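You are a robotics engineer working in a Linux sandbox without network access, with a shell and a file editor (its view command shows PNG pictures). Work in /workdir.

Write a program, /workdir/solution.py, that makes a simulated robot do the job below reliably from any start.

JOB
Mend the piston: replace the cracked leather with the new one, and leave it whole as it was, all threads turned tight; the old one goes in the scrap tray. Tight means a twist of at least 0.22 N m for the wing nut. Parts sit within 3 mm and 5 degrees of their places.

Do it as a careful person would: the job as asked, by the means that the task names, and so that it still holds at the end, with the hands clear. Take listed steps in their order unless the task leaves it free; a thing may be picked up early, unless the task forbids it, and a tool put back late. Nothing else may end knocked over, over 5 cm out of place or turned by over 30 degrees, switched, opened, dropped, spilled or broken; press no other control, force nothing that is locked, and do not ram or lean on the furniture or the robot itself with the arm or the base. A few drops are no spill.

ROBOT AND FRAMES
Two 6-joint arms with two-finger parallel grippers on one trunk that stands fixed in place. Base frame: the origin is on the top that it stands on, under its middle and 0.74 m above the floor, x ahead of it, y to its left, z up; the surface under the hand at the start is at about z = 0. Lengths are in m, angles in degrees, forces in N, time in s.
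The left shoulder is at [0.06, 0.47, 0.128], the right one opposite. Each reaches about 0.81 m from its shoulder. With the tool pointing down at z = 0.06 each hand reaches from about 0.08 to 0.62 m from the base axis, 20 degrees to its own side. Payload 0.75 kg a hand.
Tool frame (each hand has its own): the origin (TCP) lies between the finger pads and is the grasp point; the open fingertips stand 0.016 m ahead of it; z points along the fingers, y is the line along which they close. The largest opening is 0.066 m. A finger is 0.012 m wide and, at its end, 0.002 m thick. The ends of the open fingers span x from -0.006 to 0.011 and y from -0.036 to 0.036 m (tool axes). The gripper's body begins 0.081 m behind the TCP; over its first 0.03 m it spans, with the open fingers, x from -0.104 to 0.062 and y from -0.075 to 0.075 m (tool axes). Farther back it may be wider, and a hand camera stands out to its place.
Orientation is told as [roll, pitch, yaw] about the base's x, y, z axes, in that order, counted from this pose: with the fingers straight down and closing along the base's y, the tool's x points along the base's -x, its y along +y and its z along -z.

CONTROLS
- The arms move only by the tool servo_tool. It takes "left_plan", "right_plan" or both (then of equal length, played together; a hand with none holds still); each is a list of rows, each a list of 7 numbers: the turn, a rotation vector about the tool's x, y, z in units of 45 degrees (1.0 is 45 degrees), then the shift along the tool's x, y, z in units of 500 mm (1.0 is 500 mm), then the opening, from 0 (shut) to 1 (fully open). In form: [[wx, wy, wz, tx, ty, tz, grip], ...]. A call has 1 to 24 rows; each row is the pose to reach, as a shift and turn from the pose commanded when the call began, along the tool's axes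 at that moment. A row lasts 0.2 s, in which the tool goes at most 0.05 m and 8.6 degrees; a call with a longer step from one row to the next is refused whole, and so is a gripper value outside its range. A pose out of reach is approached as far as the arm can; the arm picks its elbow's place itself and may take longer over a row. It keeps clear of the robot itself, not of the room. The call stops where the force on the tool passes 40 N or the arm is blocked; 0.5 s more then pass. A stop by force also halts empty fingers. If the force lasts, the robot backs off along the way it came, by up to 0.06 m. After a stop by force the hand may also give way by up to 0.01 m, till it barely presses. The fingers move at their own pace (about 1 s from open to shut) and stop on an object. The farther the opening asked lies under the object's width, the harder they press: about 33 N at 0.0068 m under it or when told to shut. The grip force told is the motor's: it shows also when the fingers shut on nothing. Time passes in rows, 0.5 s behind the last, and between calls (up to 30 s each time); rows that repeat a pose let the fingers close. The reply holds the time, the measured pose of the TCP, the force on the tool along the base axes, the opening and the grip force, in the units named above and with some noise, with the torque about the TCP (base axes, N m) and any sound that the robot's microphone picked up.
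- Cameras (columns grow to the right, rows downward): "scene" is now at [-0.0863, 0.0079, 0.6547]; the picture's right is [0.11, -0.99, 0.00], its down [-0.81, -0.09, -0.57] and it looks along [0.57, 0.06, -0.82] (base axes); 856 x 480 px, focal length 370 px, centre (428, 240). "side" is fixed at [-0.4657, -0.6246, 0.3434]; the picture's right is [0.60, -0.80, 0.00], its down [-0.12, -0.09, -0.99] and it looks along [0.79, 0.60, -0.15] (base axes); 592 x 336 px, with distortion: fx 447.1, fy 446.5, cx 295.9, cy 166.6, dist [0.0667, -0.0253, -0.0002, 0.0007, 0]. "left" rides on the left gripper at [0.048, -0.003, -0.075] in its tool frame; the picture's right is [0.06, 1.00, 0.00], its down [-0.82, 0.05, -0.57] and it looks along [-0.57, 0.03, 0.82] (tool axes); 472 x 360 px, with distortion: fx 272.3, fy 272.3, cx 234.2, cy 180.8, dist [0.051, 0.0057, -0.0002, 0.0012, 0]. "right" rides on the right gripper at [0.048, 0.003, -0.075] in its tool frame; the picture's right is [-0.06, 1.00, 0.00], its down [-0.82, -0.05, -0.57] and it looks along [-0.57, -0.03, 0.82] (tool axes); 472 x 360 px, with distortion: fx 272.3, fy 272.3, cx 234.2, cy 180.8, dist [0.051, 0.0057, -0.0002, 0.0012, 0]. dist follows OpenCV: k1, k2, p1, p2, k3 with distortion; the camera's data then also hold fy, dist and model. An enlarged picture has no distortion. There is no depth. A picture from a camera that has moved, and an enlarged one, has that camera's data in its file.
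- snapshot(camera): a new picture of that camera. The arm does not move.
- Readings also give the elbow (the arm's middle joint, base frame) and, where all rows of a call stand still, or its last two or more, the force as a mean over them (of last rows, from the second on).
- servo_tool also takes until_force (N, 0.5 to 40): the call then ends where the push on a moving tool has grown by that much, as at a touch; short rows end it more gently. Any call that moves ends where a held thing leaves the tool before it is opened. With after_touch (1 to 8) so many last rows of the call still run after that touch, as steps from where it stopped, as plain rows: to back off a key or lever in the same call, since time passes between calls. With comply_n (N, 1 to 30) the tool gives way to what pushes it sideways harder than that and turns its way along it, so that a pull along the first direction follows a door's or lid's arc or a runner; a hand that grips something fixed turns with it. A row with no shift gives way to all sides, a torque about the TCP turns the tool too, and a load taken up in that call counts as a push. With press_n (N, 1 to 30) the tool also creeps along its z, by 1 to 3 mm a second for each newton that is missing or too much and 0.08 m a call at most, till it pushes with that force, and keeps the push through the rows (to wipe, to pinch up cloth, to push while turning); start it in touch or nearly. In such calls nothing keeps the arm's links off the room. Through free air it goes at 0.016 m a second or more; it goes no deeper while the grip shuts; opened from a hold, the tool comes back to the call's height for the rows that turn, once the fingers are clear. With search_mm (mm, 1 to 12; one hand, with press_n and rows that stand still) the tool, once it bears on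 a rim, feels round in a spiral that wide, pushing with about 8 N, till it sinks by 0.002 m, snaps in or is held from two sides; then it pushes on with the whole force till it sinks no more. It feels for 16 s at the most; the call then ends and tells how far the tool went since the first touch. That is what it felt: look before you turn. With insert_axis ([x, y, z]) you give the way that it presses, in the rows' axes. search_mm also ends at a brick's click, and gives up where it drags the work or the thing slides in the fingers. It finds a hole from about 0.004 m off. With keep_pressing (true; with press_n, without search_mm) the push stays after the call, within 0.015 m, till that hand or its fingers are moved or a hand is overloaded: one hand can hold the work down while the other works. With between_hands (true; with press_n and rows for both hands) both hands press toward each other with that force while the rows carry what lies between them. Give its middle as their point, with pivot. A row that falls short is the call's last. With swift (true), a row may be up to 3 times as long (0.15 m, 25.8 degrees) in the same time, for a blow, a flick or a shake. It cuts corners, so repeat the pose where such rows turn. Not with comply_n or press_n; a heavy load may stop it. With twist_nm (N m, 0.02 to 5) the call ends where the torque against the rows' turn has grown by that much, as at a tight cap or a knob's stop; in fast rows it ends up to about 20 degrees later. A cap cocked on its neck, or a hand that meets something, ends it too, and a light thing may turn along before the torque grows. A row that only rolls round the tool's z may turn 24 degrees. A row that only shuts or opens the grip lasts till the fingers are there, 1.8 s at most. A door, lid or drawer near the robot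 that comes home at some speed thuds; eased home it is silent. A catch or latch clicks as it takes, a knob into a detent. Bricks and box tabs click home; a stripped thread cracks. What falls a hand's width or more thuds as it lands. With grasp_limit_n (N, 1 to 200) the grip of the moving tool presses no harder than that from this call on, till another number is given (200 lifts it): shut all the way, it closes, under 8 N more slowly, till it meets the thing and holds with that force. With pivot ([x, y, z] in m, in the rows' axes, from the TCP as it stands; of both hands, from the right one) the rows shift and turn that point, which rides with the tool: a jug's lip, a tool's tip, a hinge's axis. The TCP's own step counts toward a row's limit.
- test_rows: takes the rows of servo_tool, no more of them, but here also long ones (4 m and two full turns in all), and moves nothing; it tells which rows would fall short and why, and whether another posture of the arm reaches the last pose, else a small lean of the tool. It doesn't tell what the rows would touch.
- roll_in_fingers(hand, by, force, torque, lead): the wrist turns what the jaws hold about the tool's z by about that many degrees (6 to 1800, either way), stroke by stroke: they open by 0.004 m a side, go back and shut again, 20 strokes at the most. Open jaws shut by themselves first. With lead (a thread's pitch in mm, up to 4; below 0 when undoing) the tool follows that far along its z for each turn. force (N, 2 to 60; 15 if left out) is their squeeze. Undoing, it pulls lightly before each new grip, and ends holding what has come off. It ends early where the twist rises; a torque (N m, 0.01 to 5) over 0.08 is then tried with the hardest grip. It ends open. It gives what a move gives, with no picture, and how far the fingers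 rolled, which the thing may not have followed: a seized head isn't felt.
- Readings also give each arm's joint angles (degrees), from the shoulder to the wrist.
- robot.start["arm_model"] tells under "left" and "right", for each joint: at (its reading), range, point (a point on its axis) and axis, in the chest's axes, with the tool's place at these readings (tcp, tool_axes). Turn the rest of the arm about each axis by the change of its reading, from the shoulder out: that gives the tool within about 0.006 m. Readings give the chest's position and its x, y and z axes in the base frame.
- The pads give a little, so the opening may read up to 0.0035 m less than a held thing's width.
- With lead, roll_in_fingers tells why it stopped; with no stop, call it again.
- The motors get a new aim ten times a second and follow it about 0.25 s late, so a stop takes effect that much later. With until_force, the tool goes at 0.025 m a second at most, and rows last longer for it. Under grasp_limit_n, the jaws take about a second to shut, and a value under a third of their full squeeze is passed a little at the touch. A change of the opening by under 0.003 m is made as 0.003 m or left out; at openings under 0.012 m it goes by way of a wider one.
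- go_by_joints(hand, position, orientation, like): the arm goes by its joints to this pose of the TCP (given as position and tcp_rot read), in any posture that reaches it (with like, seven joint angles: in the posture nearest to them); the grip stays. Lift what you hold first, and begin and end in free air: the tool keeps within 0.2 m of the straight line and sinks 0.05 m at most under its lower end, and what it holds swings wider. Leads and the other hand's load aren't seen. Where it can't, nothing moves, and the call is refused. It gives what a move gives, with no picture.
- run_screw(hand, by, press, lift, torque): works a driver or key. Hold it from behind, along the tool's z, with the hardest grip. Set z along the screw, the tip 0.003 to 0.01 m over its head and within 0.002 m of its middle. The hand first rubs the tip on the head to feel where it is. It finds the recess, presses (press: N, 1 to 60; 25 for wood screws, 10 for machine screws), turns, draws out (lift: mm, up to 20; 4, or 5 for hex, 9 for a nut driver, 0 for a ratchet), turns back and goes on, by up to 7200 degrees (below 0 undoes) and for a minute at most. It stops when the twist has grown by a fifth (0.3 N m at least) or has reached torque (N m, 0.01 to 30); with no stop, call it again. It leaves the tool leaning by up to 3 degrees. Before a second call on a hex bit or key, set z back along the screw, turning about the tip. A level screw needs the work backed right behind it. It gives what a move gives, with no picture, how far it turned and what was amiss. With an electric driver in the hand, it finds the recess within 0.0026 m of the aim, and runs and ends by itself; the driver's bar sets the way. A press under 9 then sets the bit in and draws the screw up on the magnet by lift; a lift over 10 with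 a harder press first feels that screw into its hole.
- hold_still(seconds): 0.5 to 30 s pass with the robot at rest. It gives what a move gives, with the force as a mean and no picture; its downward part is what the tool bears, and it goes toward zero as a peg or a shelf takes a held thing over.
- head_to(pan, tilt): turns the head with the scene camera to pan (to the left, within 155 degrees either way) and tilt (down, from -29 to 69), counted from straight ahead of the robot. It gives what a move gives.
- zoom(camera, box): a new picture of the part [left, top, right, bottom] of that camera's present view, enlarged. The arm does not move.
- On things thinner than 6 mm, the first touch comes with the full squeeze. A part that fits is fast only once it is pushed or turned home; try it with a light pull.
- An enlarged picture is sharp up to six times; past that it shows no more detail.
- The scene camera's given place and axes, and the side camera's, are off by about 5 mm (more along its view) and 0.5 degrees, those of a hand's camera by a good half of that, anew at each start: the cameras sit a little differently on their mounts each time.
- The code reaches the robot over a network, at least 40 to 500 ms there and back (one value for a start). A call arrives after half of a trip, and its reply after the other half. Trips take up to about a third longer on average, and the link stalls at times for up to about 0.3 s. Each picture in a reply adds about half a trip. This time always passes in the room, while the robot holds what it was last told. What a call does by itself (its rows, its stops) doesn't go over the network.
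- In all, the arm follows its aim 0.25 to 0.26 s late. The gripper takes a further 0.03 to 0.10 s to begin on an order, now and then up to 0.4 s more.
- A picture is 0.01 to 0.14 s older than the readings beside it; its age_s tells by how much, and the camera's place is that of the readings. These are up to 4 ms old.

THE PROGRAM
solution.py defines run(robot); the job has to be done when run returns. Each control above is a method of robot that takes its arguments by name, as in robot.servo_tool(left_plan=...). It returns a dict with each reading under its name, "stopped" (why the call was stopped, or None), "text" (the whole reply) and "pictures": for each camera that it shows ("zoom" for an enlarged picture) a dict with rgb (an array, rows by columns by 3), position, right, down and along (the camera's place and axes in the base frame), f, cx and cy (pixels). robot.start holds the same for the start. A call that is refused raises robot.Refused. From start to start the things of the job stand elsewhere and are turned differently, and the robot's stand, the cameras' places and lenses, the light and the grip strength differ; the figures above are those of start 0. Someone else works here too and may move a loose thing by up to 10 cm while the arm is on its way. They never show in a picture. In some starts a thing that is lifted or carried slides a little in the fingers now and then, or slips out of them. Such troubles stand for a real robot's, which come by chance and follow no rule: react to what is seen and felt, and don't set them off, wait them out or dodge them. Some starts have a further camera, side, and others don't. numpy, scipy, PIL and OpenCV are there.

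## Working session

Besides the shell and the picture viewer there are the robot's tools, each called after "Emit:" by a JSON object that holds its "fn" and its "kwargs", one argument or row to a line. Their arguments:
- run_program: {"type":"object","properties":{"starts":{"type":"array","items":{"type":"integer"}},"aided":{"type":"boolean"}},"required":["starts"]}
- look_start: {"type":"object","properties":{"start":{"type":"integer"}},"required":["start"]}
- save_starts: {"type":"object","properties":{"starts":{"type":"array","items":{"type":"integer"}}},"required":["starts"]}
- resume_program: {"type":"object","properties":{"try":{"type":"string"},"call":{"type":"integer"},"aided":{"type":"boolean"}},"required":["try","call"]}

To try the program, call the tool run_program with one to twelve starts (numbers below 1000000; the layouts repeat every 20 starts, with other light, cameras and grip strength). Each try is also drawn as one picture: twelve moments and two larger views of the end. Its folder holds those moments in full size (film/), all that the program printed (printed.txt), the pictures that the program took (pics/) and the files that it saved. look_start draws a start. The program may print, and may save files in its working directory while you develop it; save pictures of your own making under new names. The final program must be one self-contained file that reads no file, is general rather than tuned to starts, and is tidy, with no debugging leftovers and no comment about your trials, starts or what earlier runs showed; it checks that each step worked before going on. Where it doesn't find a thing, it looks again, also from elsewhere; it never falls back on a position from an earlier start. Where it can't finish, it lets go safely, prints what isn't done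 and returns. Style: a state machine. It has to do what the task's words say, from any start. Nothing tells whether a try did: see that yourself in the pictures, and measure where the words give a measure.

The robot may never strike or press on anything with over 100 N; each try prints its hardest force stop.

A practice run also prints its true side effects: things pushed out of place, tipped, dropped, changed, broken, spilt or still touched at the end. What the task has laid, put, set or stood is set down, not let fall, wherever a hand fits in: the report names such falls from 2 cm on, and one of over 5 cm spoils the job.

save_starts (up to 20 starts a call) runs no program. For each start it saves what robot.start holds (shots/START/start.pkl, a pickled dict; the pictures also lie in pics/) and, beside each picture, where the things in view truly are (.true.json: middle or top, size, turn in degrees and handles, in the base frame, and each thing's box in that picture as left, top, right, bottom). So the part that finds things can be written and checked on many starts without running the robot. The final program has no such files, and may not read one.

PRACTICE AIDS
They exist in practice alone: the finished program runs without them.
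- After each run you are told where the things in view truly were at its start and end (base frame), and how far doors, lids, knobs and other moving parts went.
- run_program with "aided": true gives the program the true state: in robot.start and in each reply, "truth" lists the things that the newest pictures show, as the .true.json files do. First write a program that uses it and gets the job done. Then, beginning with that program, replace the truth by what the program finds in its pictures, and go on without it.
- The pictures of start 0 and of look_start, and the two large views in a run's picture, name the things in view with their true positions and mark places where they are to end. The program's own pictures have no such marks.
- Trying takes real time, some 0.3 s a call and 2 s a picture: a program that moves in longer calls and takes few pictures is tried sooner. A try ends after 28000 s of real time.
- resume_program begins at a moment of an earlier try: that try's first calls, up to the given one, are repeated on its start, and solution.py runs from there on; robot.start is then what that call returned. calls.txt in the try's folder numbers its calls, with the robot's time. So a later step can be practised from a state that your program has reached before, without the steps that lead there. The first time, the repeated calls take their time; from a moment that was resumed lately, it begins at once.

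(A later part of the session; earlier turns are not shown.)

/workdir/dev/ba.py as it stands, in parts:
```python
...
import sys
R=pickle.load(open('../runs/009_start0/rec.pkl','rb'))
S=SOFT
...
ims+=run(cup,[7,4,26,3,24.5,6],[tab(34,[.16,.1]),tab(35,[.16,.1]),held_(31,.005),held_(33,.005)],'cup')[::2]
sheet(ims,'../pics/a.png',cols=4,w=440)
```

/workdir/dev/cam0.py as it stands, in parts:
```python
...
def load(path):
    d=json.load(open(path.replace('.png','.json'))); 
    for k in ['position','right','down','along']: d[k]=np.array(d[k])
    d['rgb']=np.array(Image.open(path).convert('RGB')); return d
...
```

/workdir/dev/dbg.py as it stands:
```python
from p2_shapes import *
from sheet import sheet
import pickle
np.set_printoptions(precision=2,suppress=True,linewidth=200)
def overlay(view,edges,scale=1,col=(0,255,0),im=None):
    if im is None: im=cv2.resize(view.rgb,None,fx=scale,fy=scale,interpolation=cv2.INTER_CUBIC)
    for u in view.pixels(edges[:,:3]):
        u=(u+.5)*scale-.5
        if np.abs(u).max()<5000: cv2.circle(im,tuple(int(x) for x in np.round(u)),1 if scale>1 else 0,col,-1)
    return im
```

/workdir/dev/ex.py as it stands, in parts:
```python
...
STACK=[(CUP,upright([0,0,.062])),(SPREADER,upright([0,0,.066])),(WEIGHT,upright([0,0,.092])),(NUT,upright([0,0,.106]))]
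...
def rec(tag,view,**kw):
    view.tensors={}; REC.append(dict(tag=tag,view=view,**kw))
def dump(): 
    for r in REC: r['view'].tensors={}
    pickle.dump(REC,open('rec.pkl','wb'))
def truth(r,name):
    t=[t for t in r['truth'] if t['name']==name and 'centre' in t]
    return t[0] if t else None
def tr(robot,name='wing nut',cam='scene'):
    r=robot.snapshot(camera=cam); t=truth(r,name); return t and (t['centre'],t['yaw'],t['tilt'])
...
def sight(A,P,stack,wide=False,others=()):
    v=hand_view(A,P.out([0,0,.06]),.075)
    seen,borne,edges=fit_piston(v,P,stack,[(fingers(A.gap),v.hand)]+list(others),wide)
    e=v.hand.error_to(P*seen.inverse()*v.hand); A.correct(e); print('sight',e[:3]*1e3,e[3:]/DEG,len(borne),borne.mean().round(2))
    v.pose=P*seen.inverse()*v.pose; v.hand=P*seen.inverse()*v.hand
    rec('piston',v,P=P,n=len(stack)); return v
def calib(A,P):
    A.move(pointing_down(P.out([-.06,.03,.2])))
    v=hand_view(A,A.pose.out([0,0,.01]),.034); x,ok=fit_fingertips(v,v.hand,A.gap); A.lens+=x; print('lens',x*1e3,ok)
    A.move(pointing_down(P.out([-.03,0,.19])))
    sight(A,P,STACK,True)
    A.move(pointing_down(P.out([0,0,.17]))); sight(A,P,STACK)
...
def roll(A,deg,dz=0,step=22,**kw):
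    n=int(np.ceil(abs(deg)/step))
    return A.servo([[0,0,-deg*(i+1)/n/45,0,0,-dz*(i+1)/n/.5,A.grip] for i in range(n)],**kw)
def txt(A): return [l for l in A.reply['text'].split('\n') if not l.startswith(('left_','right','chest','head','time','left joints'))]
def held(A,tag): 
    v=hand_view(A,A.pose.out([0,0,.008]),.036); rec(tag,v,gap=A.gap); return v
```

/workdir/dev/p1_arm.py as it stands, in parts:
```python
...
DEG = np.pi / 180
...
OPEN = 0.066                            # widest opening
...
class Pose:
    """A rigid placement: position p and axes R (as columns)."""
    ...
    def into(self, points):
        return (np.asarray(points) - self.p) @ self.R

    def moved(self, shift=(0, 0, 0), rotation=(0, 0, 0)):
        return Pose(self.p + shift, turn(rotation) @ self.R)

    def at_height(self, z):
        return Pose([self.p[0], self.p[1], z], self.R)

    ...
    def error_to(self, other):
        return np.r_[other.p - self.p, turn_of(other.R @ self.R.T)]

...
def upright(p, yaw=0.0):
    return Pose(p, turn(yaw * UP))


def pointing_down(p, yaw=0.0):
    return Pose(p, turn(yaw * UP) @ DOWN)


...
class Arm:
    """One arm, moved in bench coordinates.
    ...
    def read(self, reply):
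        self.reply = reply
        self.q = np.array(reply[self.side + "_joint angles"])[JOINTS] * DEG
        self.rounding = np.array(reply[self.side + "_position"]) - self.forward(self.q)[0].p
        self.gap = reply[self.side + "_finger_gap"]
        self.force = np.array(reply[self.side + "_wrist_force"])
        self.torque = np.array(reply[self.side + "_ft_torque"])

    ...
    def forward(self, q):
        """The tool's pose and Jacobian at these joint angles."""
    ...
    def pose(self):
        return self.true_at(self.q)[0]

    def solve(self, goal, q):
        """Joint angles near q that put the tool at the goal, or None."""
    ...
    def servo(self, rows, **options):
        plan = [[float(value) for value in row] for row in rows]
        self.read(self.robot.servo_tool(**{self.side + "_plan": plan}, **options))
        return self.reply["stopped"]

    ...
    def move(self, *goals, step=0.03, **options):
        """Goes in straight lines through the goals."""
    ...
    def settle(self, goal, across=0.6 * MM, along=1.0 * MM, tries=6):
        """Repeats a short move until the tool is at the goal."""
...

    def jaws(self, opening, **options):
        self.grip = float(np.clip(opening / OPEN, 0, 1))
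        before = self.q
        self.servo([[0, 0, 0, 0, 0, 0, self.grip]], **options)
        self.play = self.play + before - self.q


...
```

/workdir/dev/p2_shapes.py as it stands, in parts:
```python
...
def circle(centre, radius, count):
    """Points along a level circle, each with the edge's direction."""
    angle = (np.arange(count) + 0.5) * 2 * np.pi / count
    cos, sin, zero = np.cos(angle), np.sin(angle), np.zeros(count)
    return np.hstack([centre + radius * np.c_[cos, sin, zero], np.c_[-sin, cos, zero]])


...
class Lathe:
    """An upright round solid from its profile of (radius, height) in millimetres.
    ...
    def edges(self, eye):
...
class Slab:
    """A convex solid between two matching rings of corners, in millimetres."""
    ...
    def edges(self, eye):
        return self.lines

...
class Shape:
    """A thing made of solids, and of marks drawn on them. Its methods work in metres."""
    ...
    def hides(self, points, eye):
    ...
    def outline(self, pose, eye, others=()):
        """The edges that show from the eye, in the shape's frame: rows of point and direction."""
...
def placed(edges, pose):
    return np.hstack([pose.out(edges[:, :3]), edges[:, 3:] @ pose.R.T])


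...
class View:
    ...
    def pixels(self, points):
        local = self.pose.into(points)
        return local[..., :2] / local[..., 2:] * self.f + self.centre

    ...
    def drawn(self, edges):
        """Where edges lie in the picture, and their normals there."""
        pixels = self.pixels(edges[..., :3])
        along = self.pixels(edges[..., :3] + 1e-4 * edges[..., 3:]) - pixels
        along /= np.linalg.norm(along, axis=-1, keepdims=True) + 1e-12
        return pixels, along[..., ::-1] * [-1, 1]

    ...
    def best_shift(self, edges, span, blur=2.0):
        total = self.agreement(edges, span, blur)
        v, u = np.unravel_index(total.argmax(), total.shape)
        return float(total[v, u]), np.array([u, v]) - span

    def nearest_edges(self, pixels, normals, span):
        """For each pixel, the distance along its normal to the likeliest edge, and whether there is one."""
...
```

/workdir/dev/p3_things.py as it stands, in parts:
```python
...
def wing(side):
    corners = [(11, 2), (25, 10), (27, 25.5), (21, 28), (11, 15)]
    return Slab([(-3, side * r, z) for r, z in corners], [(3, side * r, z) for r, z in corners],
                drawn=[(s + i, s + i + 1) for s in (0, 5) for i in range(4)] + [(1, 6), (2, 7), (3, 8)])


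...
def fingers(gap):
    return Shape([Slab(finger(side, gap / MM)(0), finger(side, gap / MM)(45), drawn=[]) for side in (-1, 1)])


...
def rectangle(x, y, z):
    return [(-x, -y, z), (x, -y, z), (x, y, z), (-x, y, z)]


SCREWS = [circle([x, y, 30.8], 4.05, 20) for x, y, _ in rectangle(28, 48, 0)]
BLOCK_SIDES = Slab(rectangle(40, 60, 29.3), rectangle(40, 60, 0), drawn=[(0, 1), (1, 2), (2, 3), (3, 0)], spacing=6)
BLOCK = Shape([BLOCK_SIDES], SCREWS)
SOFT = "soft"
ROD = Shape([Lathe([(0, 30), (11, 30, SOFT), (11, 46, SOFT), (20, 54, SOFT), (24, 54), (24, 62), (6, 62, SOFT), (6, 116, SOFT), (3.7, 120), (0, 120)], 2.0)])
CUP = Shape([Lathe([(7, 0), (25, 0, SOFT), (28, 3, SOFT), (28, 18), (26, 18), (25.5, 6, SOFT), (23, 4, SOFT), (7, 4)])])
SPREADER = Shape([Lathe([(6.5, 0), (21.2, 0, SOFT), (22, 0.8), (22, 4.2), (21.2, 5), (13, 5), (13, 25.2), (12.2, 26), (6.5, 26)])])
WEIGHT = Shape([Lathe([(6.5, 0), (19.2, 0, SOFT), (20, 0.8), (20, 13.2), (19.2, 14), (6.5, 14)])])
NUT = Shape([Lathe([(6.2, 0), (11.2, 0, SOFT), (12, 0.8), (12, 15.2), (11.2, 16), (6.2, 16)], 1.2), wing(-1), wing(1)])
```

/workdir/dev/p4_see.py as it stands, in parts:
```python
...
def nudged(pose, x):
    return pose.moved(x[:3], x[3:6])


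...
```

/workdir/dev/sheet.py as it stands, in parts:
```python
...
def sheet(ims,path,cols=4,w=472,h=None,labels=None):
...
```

View /workdir/pics/a.png

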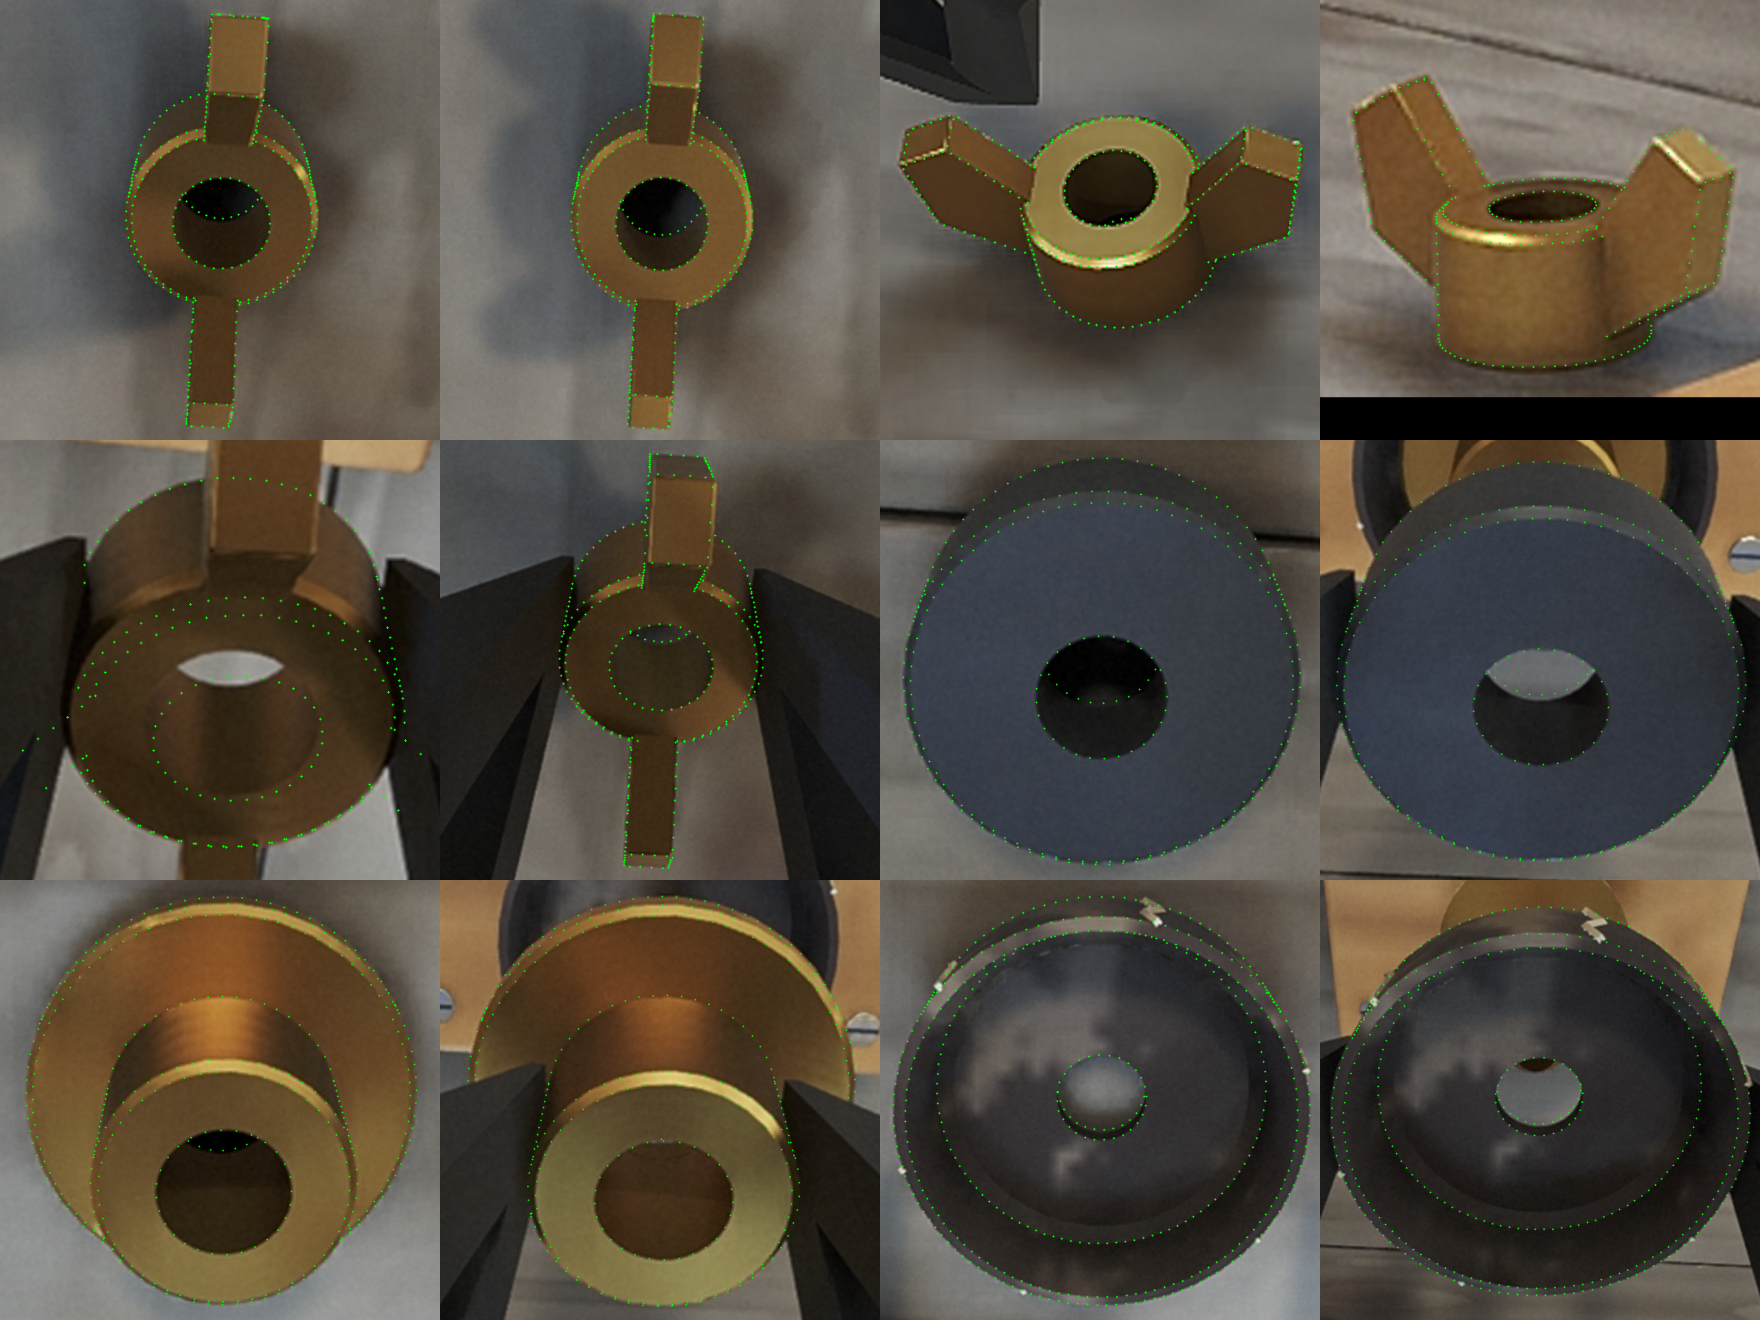

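```bash
cd /workdir/dev; cat > ba2.py <<'E'
from ex import *
R=pickle.load(open('../runs/009_start0/rec.pkl','rb'))
S=SOFT
def wg(side,c,t):
    return Slab([(-t, side * r, z) for r, z in c], [(t, side * r, z) for r, z in c],drawn=[(s + i, s + i + 1) for s in (0, 5) for i in range(4)] + [(1, 6), (2, 7), (3, 8)])
names='sx sy sz sr bz bx by fr flo tipr tipz cR cH cri czb cRb nh nR nH r1 z1 r2 z2 r3 z3'.split()
d0=np.array([28,48,30.8,4.05,29.3,40,60,24,54,3.7,120,28.5,18,26.7,4,28.2,6.3,12.4,16,24,10.5,27,24.3,20,28.3])
W=Shape([Lathe([(6.6, 0), (19.2, 0, S), (20, .8), (20, 13.2), (19.2, 14), (6.6, 14)])])
SP=Shape([Lathe([(6.6, 0), (21.2, 0, S), (22, .8), (22, 4.2), (21.2, 5), (13, 5), (13, 25.2), (12.2, 26), (6.6, 26)])])
def mk(d):
    g=dict(zip(names,d)); globals().update(g)
    B=Shape([Slab(rectangle(bx,by,bz), rectangle(bx,by, 0), drawn=[(0, 1), (1, 2), (2, 3), (3, 0)], spacing=6.1)],[circle([x, y, sz], sr, 20) for x, y, _ in rectangle(sx, sy, 0)])
    Ro=Shape([Lathe([(0, 30), (11, 30, S), (11, 46, S), (20, 54, S), (fr, flo), (fr, 62), (6, 62), (6, 116, S), (tipr, tipz), (0, tipz)], 2.0)])
    C=Shape([Lathe([(6.8, 0), (25, 0, S), (cRb, czb), (cR, cH), (cri, cH), (24.6, 6), (23, 4, S), (6.8, 4)])])
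    c=[(11,3),(r1,z1),(r2,z2),(r3,z3),(10.4,15.5)]
    N=Shape([Lathe([(nh, 0), (nR-.8, 0, S), (nR, .8), (nR, nH-.8), (nR-.8, nH), (nh, nH)], 1.2), wg(-1,c,3), wg(1,c,3)])
    return [(B,Pose()),(Ro,Pose()),(C,upright([0,0,.062])),(SP,upright([0,0,.066])),(W,upright([0,0,.092])),(N,upright([0,0,.106]))]
def alle(m,eye):
    out=[]
    for sh,at in m:
        e=np.vstack([e for s in sh.solids for e in s.edges(at.into(eye)/MM)]+sh.marks); e[:,:3]*=MM; out.append(placed(e,at))
    return np.vstack(out)
P=R[0]['P']; views=[]
for i,r in enumerate(R):
    n={11:3,20:2,29:1,40:0,41:0}.get(i,r.get('n'))
    if n is None: continue
    v=r['view']; q=P; oth=[(fingers(.066),v.hand)] if r['tag']=='piston' else []
    if r['tag']!='piston':
        m=mk(d0)[:n+2]; e=np.vstack([placed(sh.outline(P*at,v.pose.p,[(a,P*b) for a,b in m if a is not sh]),at) for sh,at in m])
        s,dd=v.best_shift(placed(e,P),60); x,b=v.fit(lambda x:placed(e,nudged(P,x)),np.zeros(6),np.r_[[10*MM]*3,[.5*DEG]*3],(6,4,3,2),dd); q=nudged(P,x)
    views.append([v,q,oth,n,i])
d=d0.copy()
for span in (4,3,3,2,2,2):
    m=mk(d); ms=[mk(d+1e-5*u) for u in np.eye(len(d))]; n=len(d); N=n+6*len(views); H=np.zeros((N,N)); g=np.zeros(N)
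    H[:n,:n]+=np.eye(n)*3; g[:n]+=(d0-d)*3
    for k,(v,q,oth,c,i) in enumerate(views):
        eye=q.into(v.pose.p); E=alle(m[:c+2],eye); vis=np.ones(len(E),bool)
        for s_,at in [(a,q*b) for a,b in m[:c+2]]+oth: vis&=~s_.hides(at.into(q.out(E[:,:3])),at.into(v.pose.p))
        px,nm=v.drawn(placed(E[vis],q)); dist,found=v.nearest_edges(px,nm,span); J=np.zeros((len(px),N))
        for j,m2 in enumerate(ms):
            E2=alle(m2[:c+2],eye)
            if len(E2)==len(E): J[:,j]=((v.pixels(q.out(E2[vis,:3]))-px)*nm).sum(1)/1e-5
        for j,u in enumerate(np.eye(6)): J[:,n+6*k+j]=((v.pixels(nudged(q,u*1e-6).out(E[vis,:3]))-px)*nm).sum(1)/1e-6
        w=found/(1+(dist/(span/4))**2); H+=(J.T*w)@J; g+=(J.T*w)@dist
        sp=np.r_[[10*MM]*3,[1*DEG]*3]; sl=slice(n+6*k,n+6*k+6); H[sl,sl]+=np.diag(4/sp**2); g[sl]+=4*q.error_to(P)/sp**2
    x=np.linalg.solve(H,g); d+=x[:n]
    for k,w in enumerate(views): w[1]=nudged(w[1],x[n+6*k:n+6*k+6])
sd=np.sqrt(np.diag(np.linalg.inv(H)))
print(' '.join(f'{a}={b:.2f}({c:.2f})' for a,b,c in zip(names,d,sd)))
ims=[]; m=mk(d)
for v,q,oth,c,i in views:
    e=P.error_to(q); print(i,e[:3]*1e3,e[3:]/DEG)
    if i in (1,11,29,28):
        e=np.vstack([placed(sh.outline(q*at,v.pose.p,[(a,q*b) for a,b in m[:c+2] if a is not sh]+oth),q*at) for sh,at in m[:c+2]]); im=overlay(v,e,3); h,w=im.shape[:2]
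        ims.append(im[h-800:,w//2-400:w//2+400] if i in(11,29) else im[:800,w//2-400:w//2+400])
sheet(ims,'../pics/a.png',cols=2,w=700)
E
python3 ba2.py
```

```text
sx=27.99(0.04) sy=47.94(0.05) sz=31.01(0.11) sr=4.08(0.02) bz=29.05(0.10) bx=39.32(0.04) by=59.32(0.06) fr=23.98(0.03) flo=53.85(0.06) tipr=3.79(0.03) tipz=120.03(0.08) cR=27.93(0.02) cH=18.04(0.04) cri=26.35(0.02) czb=3.88(0.12) cRb=27.70(0.04) nh=6.23(0.03) nR=12.50(0.02) nH=16.02(0.09) r1=23.66(0.17) z1=10.23(0.30) r2=26.90(0.07) z2=23.95(0.18) r3=19.95(0.08) z3=27.43(0.16)
0 [-0.5  -0.1   1.27] [ 0.   -0.2  -0.03]
1 [0.26 0.06 0.62] [ 0.05 -0.26 -0.01]
2 [0.01 0.09 0.57] [ 0.01 -0.01  0.17]
10 [-0.23  0.05  0.83] [0.03 0.07 0.03]
11 [ 1.12  2.03 -2.53] [-0.04  0.11  0.12]
19 [ 0.1  -0.08  0.76] [-0.19 -0.48  0.09]
20 [ 1.33  2.4  -2.63] [-0.04  0.06  0.01]
28 [-0.42 -0.02  2.61] [-0.06 -0.43 -0.05]
29 [-2.2  -0.56 -1.3 ] [-0.08  0.19 -0.07]
37 [0.13 0.02 1.29] [ 0.02 -0.33  0.04]
38 [-0.33 -0.01  1.24] [-0.   -0.21  0.01]
39 [-0.31 -0.1   0.38] [-0.07 -0.04 -0.04]
40 [ 1.13  2.08 -2.56] [0.03 0.17 0.13]
41 [8.18 1.12 1.75] [ 0.03 -0.49  0.34]
```

View /workdir/pics/a.png

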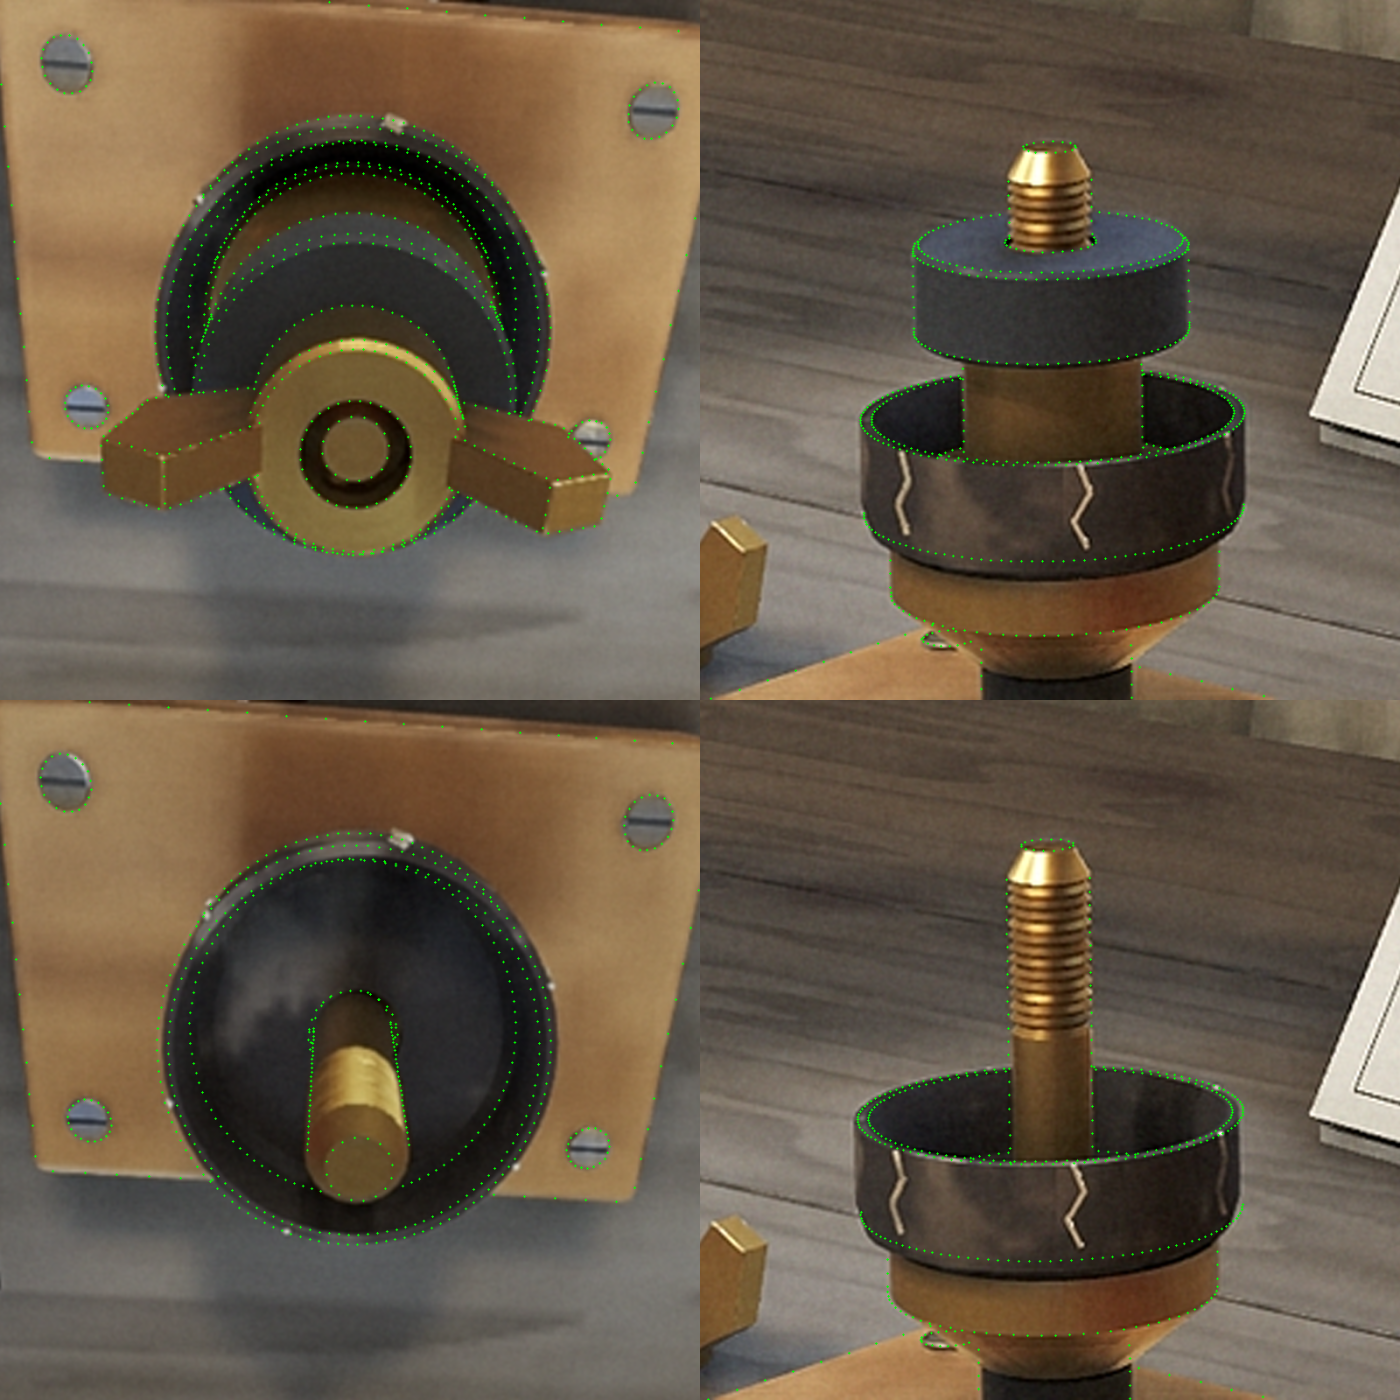

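```bash
cd /workdir/dev; python3 - <<'E'
s=open('p3_things.py').read()
s=s.replace("[(11, 2), (25, 10), (27, 25.5), (21, 28), (11, 15)]","[(11, 3), (23.8, 10.4), (26.9, 24.1), (20, 27.8), (10.4, 15.5)]")
a=s.index('SCREWS = ')
s=s[:a]+'''SOFT = "soft"
SCREWS = [circle([x, y, 31], 4.08, 20) for x, y, _ in rectangle(28, 48, 0)]
BLOCK_TOP = Slab(rectangle(39.3, 59.3, 29.1), rectangle(39.3, 59.3, 0), drawn=[(0, 1), (1, 2), (2, 3), (3, 0)], spacing=6)
BLOCK = Shape([BLOCK_TOP], SCREWS)
ROD = Shape([Lathe([(0, 30), (11, 30, SOFT), (11, 46, SOFT), (20, 54, SOFT), (24, 54), (24, 62), (6, 62, SOFT),
                    (6, 116, SOFT), (3.8, 120), (0, 120)], 2.0)])
CUP = Shape([Lathe([(6.7, 0), (24, 0, SOFT), (27.8, 4), (28, 17.4), (27.5, 18, SOFT), (26.3, 18), (24.3, 6),
                    (22.5, 4, SOFT), (6.7, 4)])])
SPREADER = Shape([Lathe([(6.6, 0), (21.2, 0, SOFT), (22, 0.8), (22, 4.2), (21.2, 5), (13, 5), (13, 25.2), (12.2, 26), (6.6, 26)])])
WEIGHT = Shape([Lathe([(6.6, 0), (19.2, 0, SOFT), (20, 0.8), (20, 13.2), (19.2, 14), (6.6, 14)])])
NUT = Shape([Lathe([(6.25, 0), (11.7, 0, SOFT), (12.5, 0.8), (12.5, 15.2), (11.7, 16), (6.25, 16)], 1.2), wing(-1), wing(1)])
'''
open('p3_things.py','w').write(s)
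s=open('p1_arm.py').read()
s=s.replace('''    def jaws(self''','''    def roll(self, angle, rise=0.0, pace=22 * DEG, **options):
        """Turns the wrist alone, anticlockwise from above, while the hand rises by `rise`."""
        count = int(np.ceil(abs(angle) / pace))
        aim = self.q + self.play
        tool, jacobian = self.forward(aim)
        aim += np.linalg.solve(jacobian, np.r_[-rise * tool.R[:, 2], -angle * tool.R[:, 2]])
        shares = np.arange(1, count + 1) / count
        stopped = self.servo([[0, 0, -s * angle / (45 * DEG), 0, 0, -s * rise / 0.5, self.grip] for s in shares], **options)
        self.play = np.zeros(6) if stopped else aim - self.q
        return stopped

    def jaws(self''')
open('p1_arm.py','w').write(s)
E
cd ..; cat > solution.py <<'E'
import sys; sys.path.insert(0,'/workdir/dev')
from ex import *
def st(A,tag,P,robot,look=True):
    p=A.pose; t=tr(robot) if look else None
    print(tag,(p.p-P.p)*1e3,'yaw %.1f'%(p.yaw/DEG),'gap',A.gap,'F',A.force,'Tz',A.torque[2],'play',A.play[[0,1,2,5]]/DEG,A.reply['stopped'] or '',t and ((np.array(t[0])-P.p)*1e3,t[1],t[2]),txt(A))
def run(robot):
  try:
    A=Arm(robot,'left'); P=np.array(truth(robot.start,'wing nut')['centre']); P[2]=0; P=upright(P)
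    calib(A,P)
    A.move(pointing_down(P.out([0,0,.17]),-90*DEG)); sight(A,P,STACK)
    A.move(pointing_down(P.out([0,0,.17]),90*DEG)); sight(A,P,STACK)
    A.move(pointing_down(P.out([0,0,.17]),-90*DEG)); sight(A,P,STACK)
    g=pointing_down(P.out([0,0,.1255]),-90*DEG); A.move(g); A.settle(g)
    for k in range(13):
        if k: A.jaws(OPEN); A.roll(-180*DEG)
        A.jaws(0); A.roll(180*DEG,0.000875 if k<12 else 0)
        if k in (0,6,12): st(A,'undo%d'%k,P,robot)
    A.move(A.pose.at_height(.155),step=.01); st(A,'up',P,robot); held(A,'up')
    A.move(A.pose.moved([0,.03,.01])); g=pointing_down(P.out([0,0,.146]),90*DEG); A.move(g); A.settle(g); st(A,'over',P,robot)
    A.move(g.at_height(.133),step=.004,free=False); st(A,'down',P,robot)
    for k in range(11):
        if k: A.jaws(OPEN); A.roll(180*DEG); A.jaws(0)
        s=A.roll(-180*DEG,-0.000875,twist_nm=.2); st(A,'do%d'%k,P,robot,k in(0,1,2,9,10))
        if s: break
    A.jaws(OPEN); A.roll(90*DEG-A.pose.yaw if not s else 180*DEG); A.jaws(0)
    for k in range(40):
        A.roll(-10*DEG if abs(A.torque[2])<.12 else -2*DEG,pace=2*DEG); st(A,'t%d'%k,P,robot,abs(A.torque[2])>.12)
        if abs(A.torque[2])>.45 or A.pose.yaw<-120*DEG: break
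    A.jaws(OPEN); st(A,'open',P,robot); A.move(A.pose.at_height(.2))
  finally: dump()
E
```

```text
(no output)
```

Emit:
{"fn": "run_program", "kwargs": {
  "starts": [0],
  "aided": true
}}

```text
start 0: the program crashed; ended at 11 s after 8 calls; force stops 0; side effects: none; picture: runs/010_start0/film.png
truly, at the start (base frame, m): new leather middle [0.258, 0.278, 0.009], turned 70.0 degrees; brass spreader middle [0.27, 0.05, 0.079], turned -90.0 degrees; iron valve weight middle [0.27, 0.05, 0.099], turned -90.0 degrees; wing nut middle [0.27, 0.05, 0.12], turned -90.0 degrees; cracked leather middle [0.27, 0.05, 0.071], turned -90.0 degrees; scrap tray top [0.255, -0.112, 0.004], turned -103.0 degrees; piston leaflet middle [0.566, -0.022, 0.133], turned -99.0 degrees; scrap tray middle [0.255, -0.112, 0.013], turned -103.0 degrees
truly, at the end (base frame, m): new leather middle [0.258, 0.278, 0.009], turned 70.0 degrees; brass spreader middle [0.27, 0.05, 0.079], turned -90.0 degrees; iron valve weight middle [0.27, 0.05, 0.099], turned -90.0 degrees; wing nut middle [0.27, 0.05, 0.12], turned -90.0 degrees; cracked leather middle [0.27, 0.05, 0.071], turned -90.0 degrees; scrap tray top [0.255, -0.112, 0.004], turned -103.0 degrees; scrap tray middle [0.255, -0.112, 0.013], turned -103.0 degrees; piston leaflet middle [0.566, -0.022, 0.133], turned -99.0 degrees
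lens [ 0.36 -1.9  -1.41] 0.8256880733944955
sight [-4.66 -6.72 -1.62] [-1.37 -1.28  4.1 ] 964 0.79
sight [ 0.75 -0.24 -0.03] [0.02 0.01 0.15] 945 0.79
sight [ 1.55  0.03 -0.27] [ 0.17  0.08 -0.05] 958 0.81
Traceback (most recent call last):
  File "solution.py", line 11, in run
    A.move(pointing_down(P.out([0,0,.17]),90*DEG)); sight(A,P,STACK)
    ~~~~~~^^^^^^^^^^^^^^^^^^^^^^^^^^^^^^^^^^^^^^^^
  File "/workdir/dev/p1_arm.py", line 234, in move
    raise Trouble(f"the {self.side} hand cannot reach {np.round(goal.p, 3)}")
p1_arm.Trouble: the left hand cannot reach [0.27 0.05 0.17]
```

```bash
cd /workdir; python3 - <<'E'
s=open('solution.py').read()
s=s.replace("A.move(pointing_down(P.out([0,0,.17]),90*DEG)); sight","A.roll(180*DEG); sight").replace("""sight(A,P,STACK)
    A.move(pointing_down(P.out([0,0,.17]),-90*DEG)); sight(A,P,STACK)
    g=""","""sight(A,P,STACK)
    A.roll(-180*DEG); sight(A,P,STACK)
    g=""")
open('solution.py','w').write(s)
E
grep -n sight solution.py
```

```text
10:    A.move(pointing_down(P.out([0,0,.17]),-90*DEG)); sight(A,P,STACK)
11:    A.roll(180*DEG); sight(A,P,STACK)
12:    A.roll(-180*DEG); sight(A,P,STACK)
```

Emit:
{"fn": "run_program", "kwargs": {
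  "starts": [0],
  "aided": true
}}

```text
start 0: the program ran to its end; ended at 264 s after 169 calls; force stops 0; side effects: none; picture: runs/011_start0/film.png
truly, at the start (base frame, m): new leather middle [0.258, 0.278, 0.009], turned 70.0 degrees; brass spreader middle [0.27, 0.05, 0.079], turned -90.0 degrees; iron valve weight middle [0.27, 0.05, 0.099], turned -90.0 degrees; wing nut middle [0.27, 0.05, 0.12], turned -90.0 degrees; cracked leather middle [0.27, 0.05, 0.071], turned -90.0 degrees; scrap tray top [0.255, -0.112, 0.004], turned -103.0 degrees; piston leaflet middle [0.566, -0.022, 0.133], turned -99.0 degrees; scrap tray middle [0.255, -0.112, 0.013], turned -103.0 degrees
truly, at the end (base frame, m): new leather middle [0.258, 0.278, 0.009], turned 70.0 degrees; brass spreader middle [0.27, 0.05, 0.079], turned -90.0 degrees; iron valve weight middle [0.27, 0.05, 0.099], turned -90.0 degrees; wing nut middle [0.27, 0.05, 0.12], turned 70.0 degrees; cracked leather middle [0.27, 0.05, 0.071], turned -90.0 degrees; scrap tray top [0.255, -0.112, 0.004], turned -103.0 degrees; scrap tray middle [0.255, -0.112, 0.013], turned -103.0 degrees; piston leaflet middle [0.566, -0.022, 0.133], turned -99.0 degrees
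 play [-0.97  1.28 -1.69 -1.78]  None []
t9 [  0.39  -0.89 124.91] yaw -9.7 gap 0.023 F [ 2.5 -2.2  2.9] Tz 0.04 play [-0.97  1.28 -1.7  -1.97]  None []
t10 [  0.39  -0.69 124.8 ] yaw -19.7 gap 0.023 F [0.5 1.3 1.9] Tz 0.09 play [-0.97  1.29 -1.81 -1.97]  None []
t11 [  0.38  -0.59 124.8 ] yaw -29.9 gap 0.023 F [1.1 2.1 0.8] Tz 0.08 play [-0.96  1.29 -1.81 -1.87]  None []
t12 [  0.48  -0.48 124.71] yaw -39.9 gap 0.023 F [1.  1.9 0.8] Tz 0.08 play [-0.96  1.39 -1.82 -1.86]  None []
t13 [  0.48  -0.38 124.61] yaw -49.6 gap 0.023 F [1.1 1.5 0.2] Tz 0.09 play [-0.96  1.4  -1.82 -2.16]  None []
t14 [  0.58  -0.28 124.61] yaw -59.6 gap 0.023 F [2.  1.2 1.5] Tz 0.06 play [-0.95  1.4  -1.82 -2.15]  None []
t15 [  0.68  -0.29 124.5 ] yaw -70.1 gap 0.023 F [-2.   5.  -0.8] Tz 0.06 play [-0.95  1.3  -1.82 -1.65]  None []
t16 [  0.78  -0.19 124.5 ] yaw -79.7 gap 0.023 F [1.  1.4 1. ] Tz 0.05 play [-0.95  1.29 -1.82 -2.05]  None []
t17 [  1.08  -0.39 124.6 ] yaw -89.6 gap 0.023 F [1.  0.8 0.5] Tz 0.11 play [-0.94  1.29 -1.81 -2.14]  None []
t18 [  1.19  -0.37 124.61] yaw -99.4 gap 0.023 F [1.  0.4 0.8] Tz 0.16 play [-0.84  1.29 -1.81 -2.24]  (array([  0.,   0., 120.]), 83.0, 0) []
t19 [  1.19  -0.37 124.61] yaw -101.1 gap 0.023 F [1.6 0.2 0.7] Tz 0.17 play [-0.84  1.29 -1.81 -2.54]  (array([  0.,   0., 120.]), 81.0, 0) []
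t20 [  1.19  -0.37 124.61] yaw -103.2 gap 0.023 F [1.4 0.4 0.4] Tz 0.21 play [-0.84  1.29 -1.81 -2.44]  (array([  0.,   0., 120.]), 79.0, 0) []
t21 [  1.19  -0.37 124.61] yaw -105.1 gap 0.023 F [0.1 0.5 0.8] Tz 0.28 play [-0.84  1.29 -1.8  -2.54]  (array([  0.,   0., 120.]), 77.0, 0) []
t22 [  1.29  -0.38 124.6 ] yaw -106.8 gap 0.023 F [ 1.  -0.5  0.5] Tz 0.3 play [-0.84  1.28 -1.9  -2.84]  (array([  0.,   0., 120.]), 76.0, 0) []
t23 [  1.29  -0.38 124.6 ] yaw -108.8 gap 0.023 F [2.1 0.4 0.2] Tz 0.36 play [-0.84  1.28 -1.9  -2.84]  (array([  0.,   0., 120.]), 74.0, 0) []
t24 [  1.29  -0.37 124.61] yaw -110.7 gap 0.023 F [-0.1  2.3  0.7] Tz 0.36 play [-0.84  1.28 -1.8  -2.94]  (array([  0.,   0., 120.]), 72.0, 0) []
t25 [  1.29  -0.37 124.61] yaw -112.6 gap 0.023 F [-0.1  1.1  0.7] Tz 0.41 play [-0.84  1.28 -1.8  -3.04]  (array([  0.,   0., 120.]), 71.0, 0) []
t26 [  1.29  -0.37 124.61] yaw -114.3 gap 0.0232 F [-1.   2.9  0.5] Tz 0.46 play [-0.84  1.28 -1.8  -3.34]  (array([  0.,   0., 120.]), 71.0, 0) []
open [  0.79  -0.79 124.61] yaw -116.4 gap 0.0654 F [ 0.1  1.5 -0.6] Tz 0.02 play [-0.94  1.28 -1.8  -1.34]  (array([  0.,   0., 120.]), 70.0, 0) []
```

```bash
cd /workdir; head -30 runs/011_start0/printed.txt | sed 's/array//g' | cut -c1-230; sed -n '1,200p' runs/011_start0/calls.txt | awk '{print $1,$2,$3,$4,$5}' | sed -n '15,30p;70,90p' | tr '\n' ';'
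```

```text
lens [ 0.35 -1.9  -1.42] 0.8440366972477065
sight [-4.59 -6.75 -1.75] [-1.4  -1.25  4.13] 977 0.78
sight [ 0.69 -0.22  0.19] [ 0.06 -0.02  0.13] 948 0.8
sight [ 1.54  0.16 -0.28] [ 0.1   0.06 -0.13] 958 0.82
sight [-1.41 -1.92  0.14] [-0.08 -0.24  0.24] 954 0.79
sight [1.52 1.6  0.05] [ 0.08  0.24 -0.24] 959 0.81
undo0 [  0.99  -1.76 127.01] yaw 89.2 gap 0.023 F [-0.5  0.  -0.7] Tz -0.06 play [-0.05  0.02 -0.11  0.93]  (([  0.,   0., 121.]), 89.0, 0) []
undo6 [  1.17  -1.3  133.53] yaw 89.2 gap 0.023 F [-2.   5.5 -5.4] Tz -0.06 play [-0.64  0.86 -1.14  0.19]  (([  0.,   0., 126.]), 88.0, 0) []
undo12 [  1.15  -0.85 138.93] yaw 89.6 gap 0.023 F [-2.7  4.5 -0.1] Tz -0.02 play [-1.14  1.67 -2.2  -0.76]  (([  0.,   0., 131.]), 89.0, 1) []
up [  1.39   0.52 153.  ] yaw 89.4 gap 0.023 F [-3.3  9.  -5.9] Tz -0.01 play [-0.09  0.   -0.   -0.1 ]  (([  1.,   1., 145.]), 89.0, 4) []
over [  0.     0.19 146.69] yaw 90.1 gap 0.023 F [-5.   8.8 -5.4] Tz 0.02 play [-0.08  0.    0.    0.  ]  (([ -1.,   1., 139.]), 89.0, 0) []
down [  0.95  -1.16 138.64] yaw 90.1 gap 0.023 F [-1.2  3.2  3.8] Tz 0.01 play [ 0.05  0.16  0.77 -0.03]  (([  0.,   0., 130.]), 89.0, 0) []
do0 [  1.05  -0.16 138.02] yaw -88.9 gap 0.023 F [ 1.9 -0.7  7.5] Tz 0.04 play [ 0.11  0.24  0.72 -0.99]  (([  0.,   0., 130.]), -89.0, 0) []
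do1 [  0.93   1.22 135.49] yaw -89.0 gap 0.023 F [1.9 2.6 5.9] Tz 0.03 play [ 0.01  0.37  0.18 -1.12]  (([  0.,   0., 129.]), 91.0, 0) []
do2 [  0.75   0.61 134.3 ] yaw -88.9 gap 0.023 F [-1.7  6.3  0.3] Tz 0.02 play [-0.08  0.5   0.04 -1.25]  (([  0.,   0., 128.]), -88.0, 0) []
do3 [  0.85  -0.2  133.4 ] yaw -89.0 gap 0.023 F [0.9 0.4 5. ] Tz 0.06 play [-0.18  0.54 -0.09 -1.27]  None []
do4 [  0.96  -0.11 132.59] yaw -88.9 gap 0.023 F [2.  0.4 3.4] Tz 0.06 play [-0.27  0.57 -0.23 -1.5 ]  None []
do5 [  0.76  -0.01 131.3 ] yaw -88.8 gap 0.023 F [-1.3  5.  -0.2] Tz 0.06 play [-0.36  0.7  -0.37 -1.72]  None []
do6 [  1.07   0.17 129.89] yaw -89.3 gap 0.023 F [0.1 5.6 0.9] Tz 0.09 play [-0.45  0.74 -0.6  -1.35]  None []
do7 [  0.97  -0.43 129.  ] yaw -89.1 gap 0.023 F [ 1.1 -0.6  3.4] Tz 0.04 play [-0.55  0.87 -0.74 -1.67]  None []
do8 [  0.87  -0.14 127.89] yaw -88.9 gap 0.023 F [ 2.3 -1.1  2.7] Tz 0.06 play [-0.64  0.91 -0.97 -2.  ]  None []
do9 [  1.08  -0.35 126.59] yaw -88.7 gap 0.023 F [0.7 1.  1.4] Tz 0.01 play [-0.73  1.04 -1.11 -2.32]  (([  0.,   0., 122.]), 93.0, 0) []
do10 [  1.09  -0.46 125.79] yaw -88.9 gap 0.023 F [ 0.6  2.1 -0.1] Tz 0.04 play [-0.82  1.08 -1.24 -2.24]  (([  0.,   0., 121.]), -87.0, 0) []
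t0 [  1.    -1.67 125.42] yaw 80.4 gap 0.023 F [-1.2  4.4  0. ] Tz 0.04 play [-0.97  1.14 -1.33 -2.07]  None []
t1 [  0.9   -1.67 125.32] yaw 70.4 gap 0.023 F [-1.5  5.2 -1. ] Tz 0.07 play [-0.97  1.14 -1.34 -2.07]  None []
t2 [  0.79  -1.58 125.21] yaw 60.4 gap 0.023 F [ 3.4 -3.3  4.6] Tz 0.06 play [-0.97  1.15 -1.44 -2.08]  None []
t3 [  0.7   -1.58 125.22] yaw 50.3 gap 0.023 F [ 4.6 -5.4  7.7] Tz 0.09 play [-0.97  1.15 -1.45 -1.98]  None []
t4 [  0.59  -1.48 125.12] yaw 40.2 gap 0.023 F [ 3.1 -3.6  4. ] Tz 0.1 play [-0.97  1.26 -1.56 -1.88]  None []
t5 [  0.59  -1.38 125.12] yaw 30.2 gap 0.023 F [ 3.3 -5.8  6.9] Tz 0.11 play [-0.97  1.26 -1.57 -1.88]  None []
t6 [  0.49  -1.28 125.02] yaw 20.4 gap 0.023 F [ 3.7 -4.6  4.1] Tz 0.05 play [-0.97  1.27 -1.58 -2.08]  None []
15 21.1 s servo_tool ;16 22.6 s servo_tool ;17 24.0 s servo_tool ;18 25.5 s servo_tool ;19 26.9 s servo_tool ;20 28.3 s servo_tool ;21 30.8 s servo_tool ;22 30.9 s snapshot ;23 32.4 s servo_tool ;24 34.9 s servo_tool ;25 36.3 s servo_tool ;26 38.7 s servo_tool ;27 40.2 s servo_tool ;28 42.6 s servo_tool ;29 44.1 s servo_tool ;30 46.5 s servo_tool ;70 122.4 s servo_tool ;71 124.8 s servo_tool ;72 125.0 s snapshot ;73 126.7 s servo_tool ;74 126.8 s snapshot ;75 127.0 s zoom ;76 128.7 s servo_tool ;77 130.4 s servo_tool ;78 131.8 s servo_tool ;79 132.0 s snapshot ;80 134.1 s servo_tool ;81 134.2 s snapshot ;82 136.7 s servo_tool ;83 136.8 s snapshot ;84 138.4 s servo_tool ;85 140.8 s servo_tool ;86 142.2 s servo_tool ;87 144.7 s servo_tool ;88 144.8 s snapshot ;89 146.3 s servo_tool ;90 148.8 s servo_tool ;
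```

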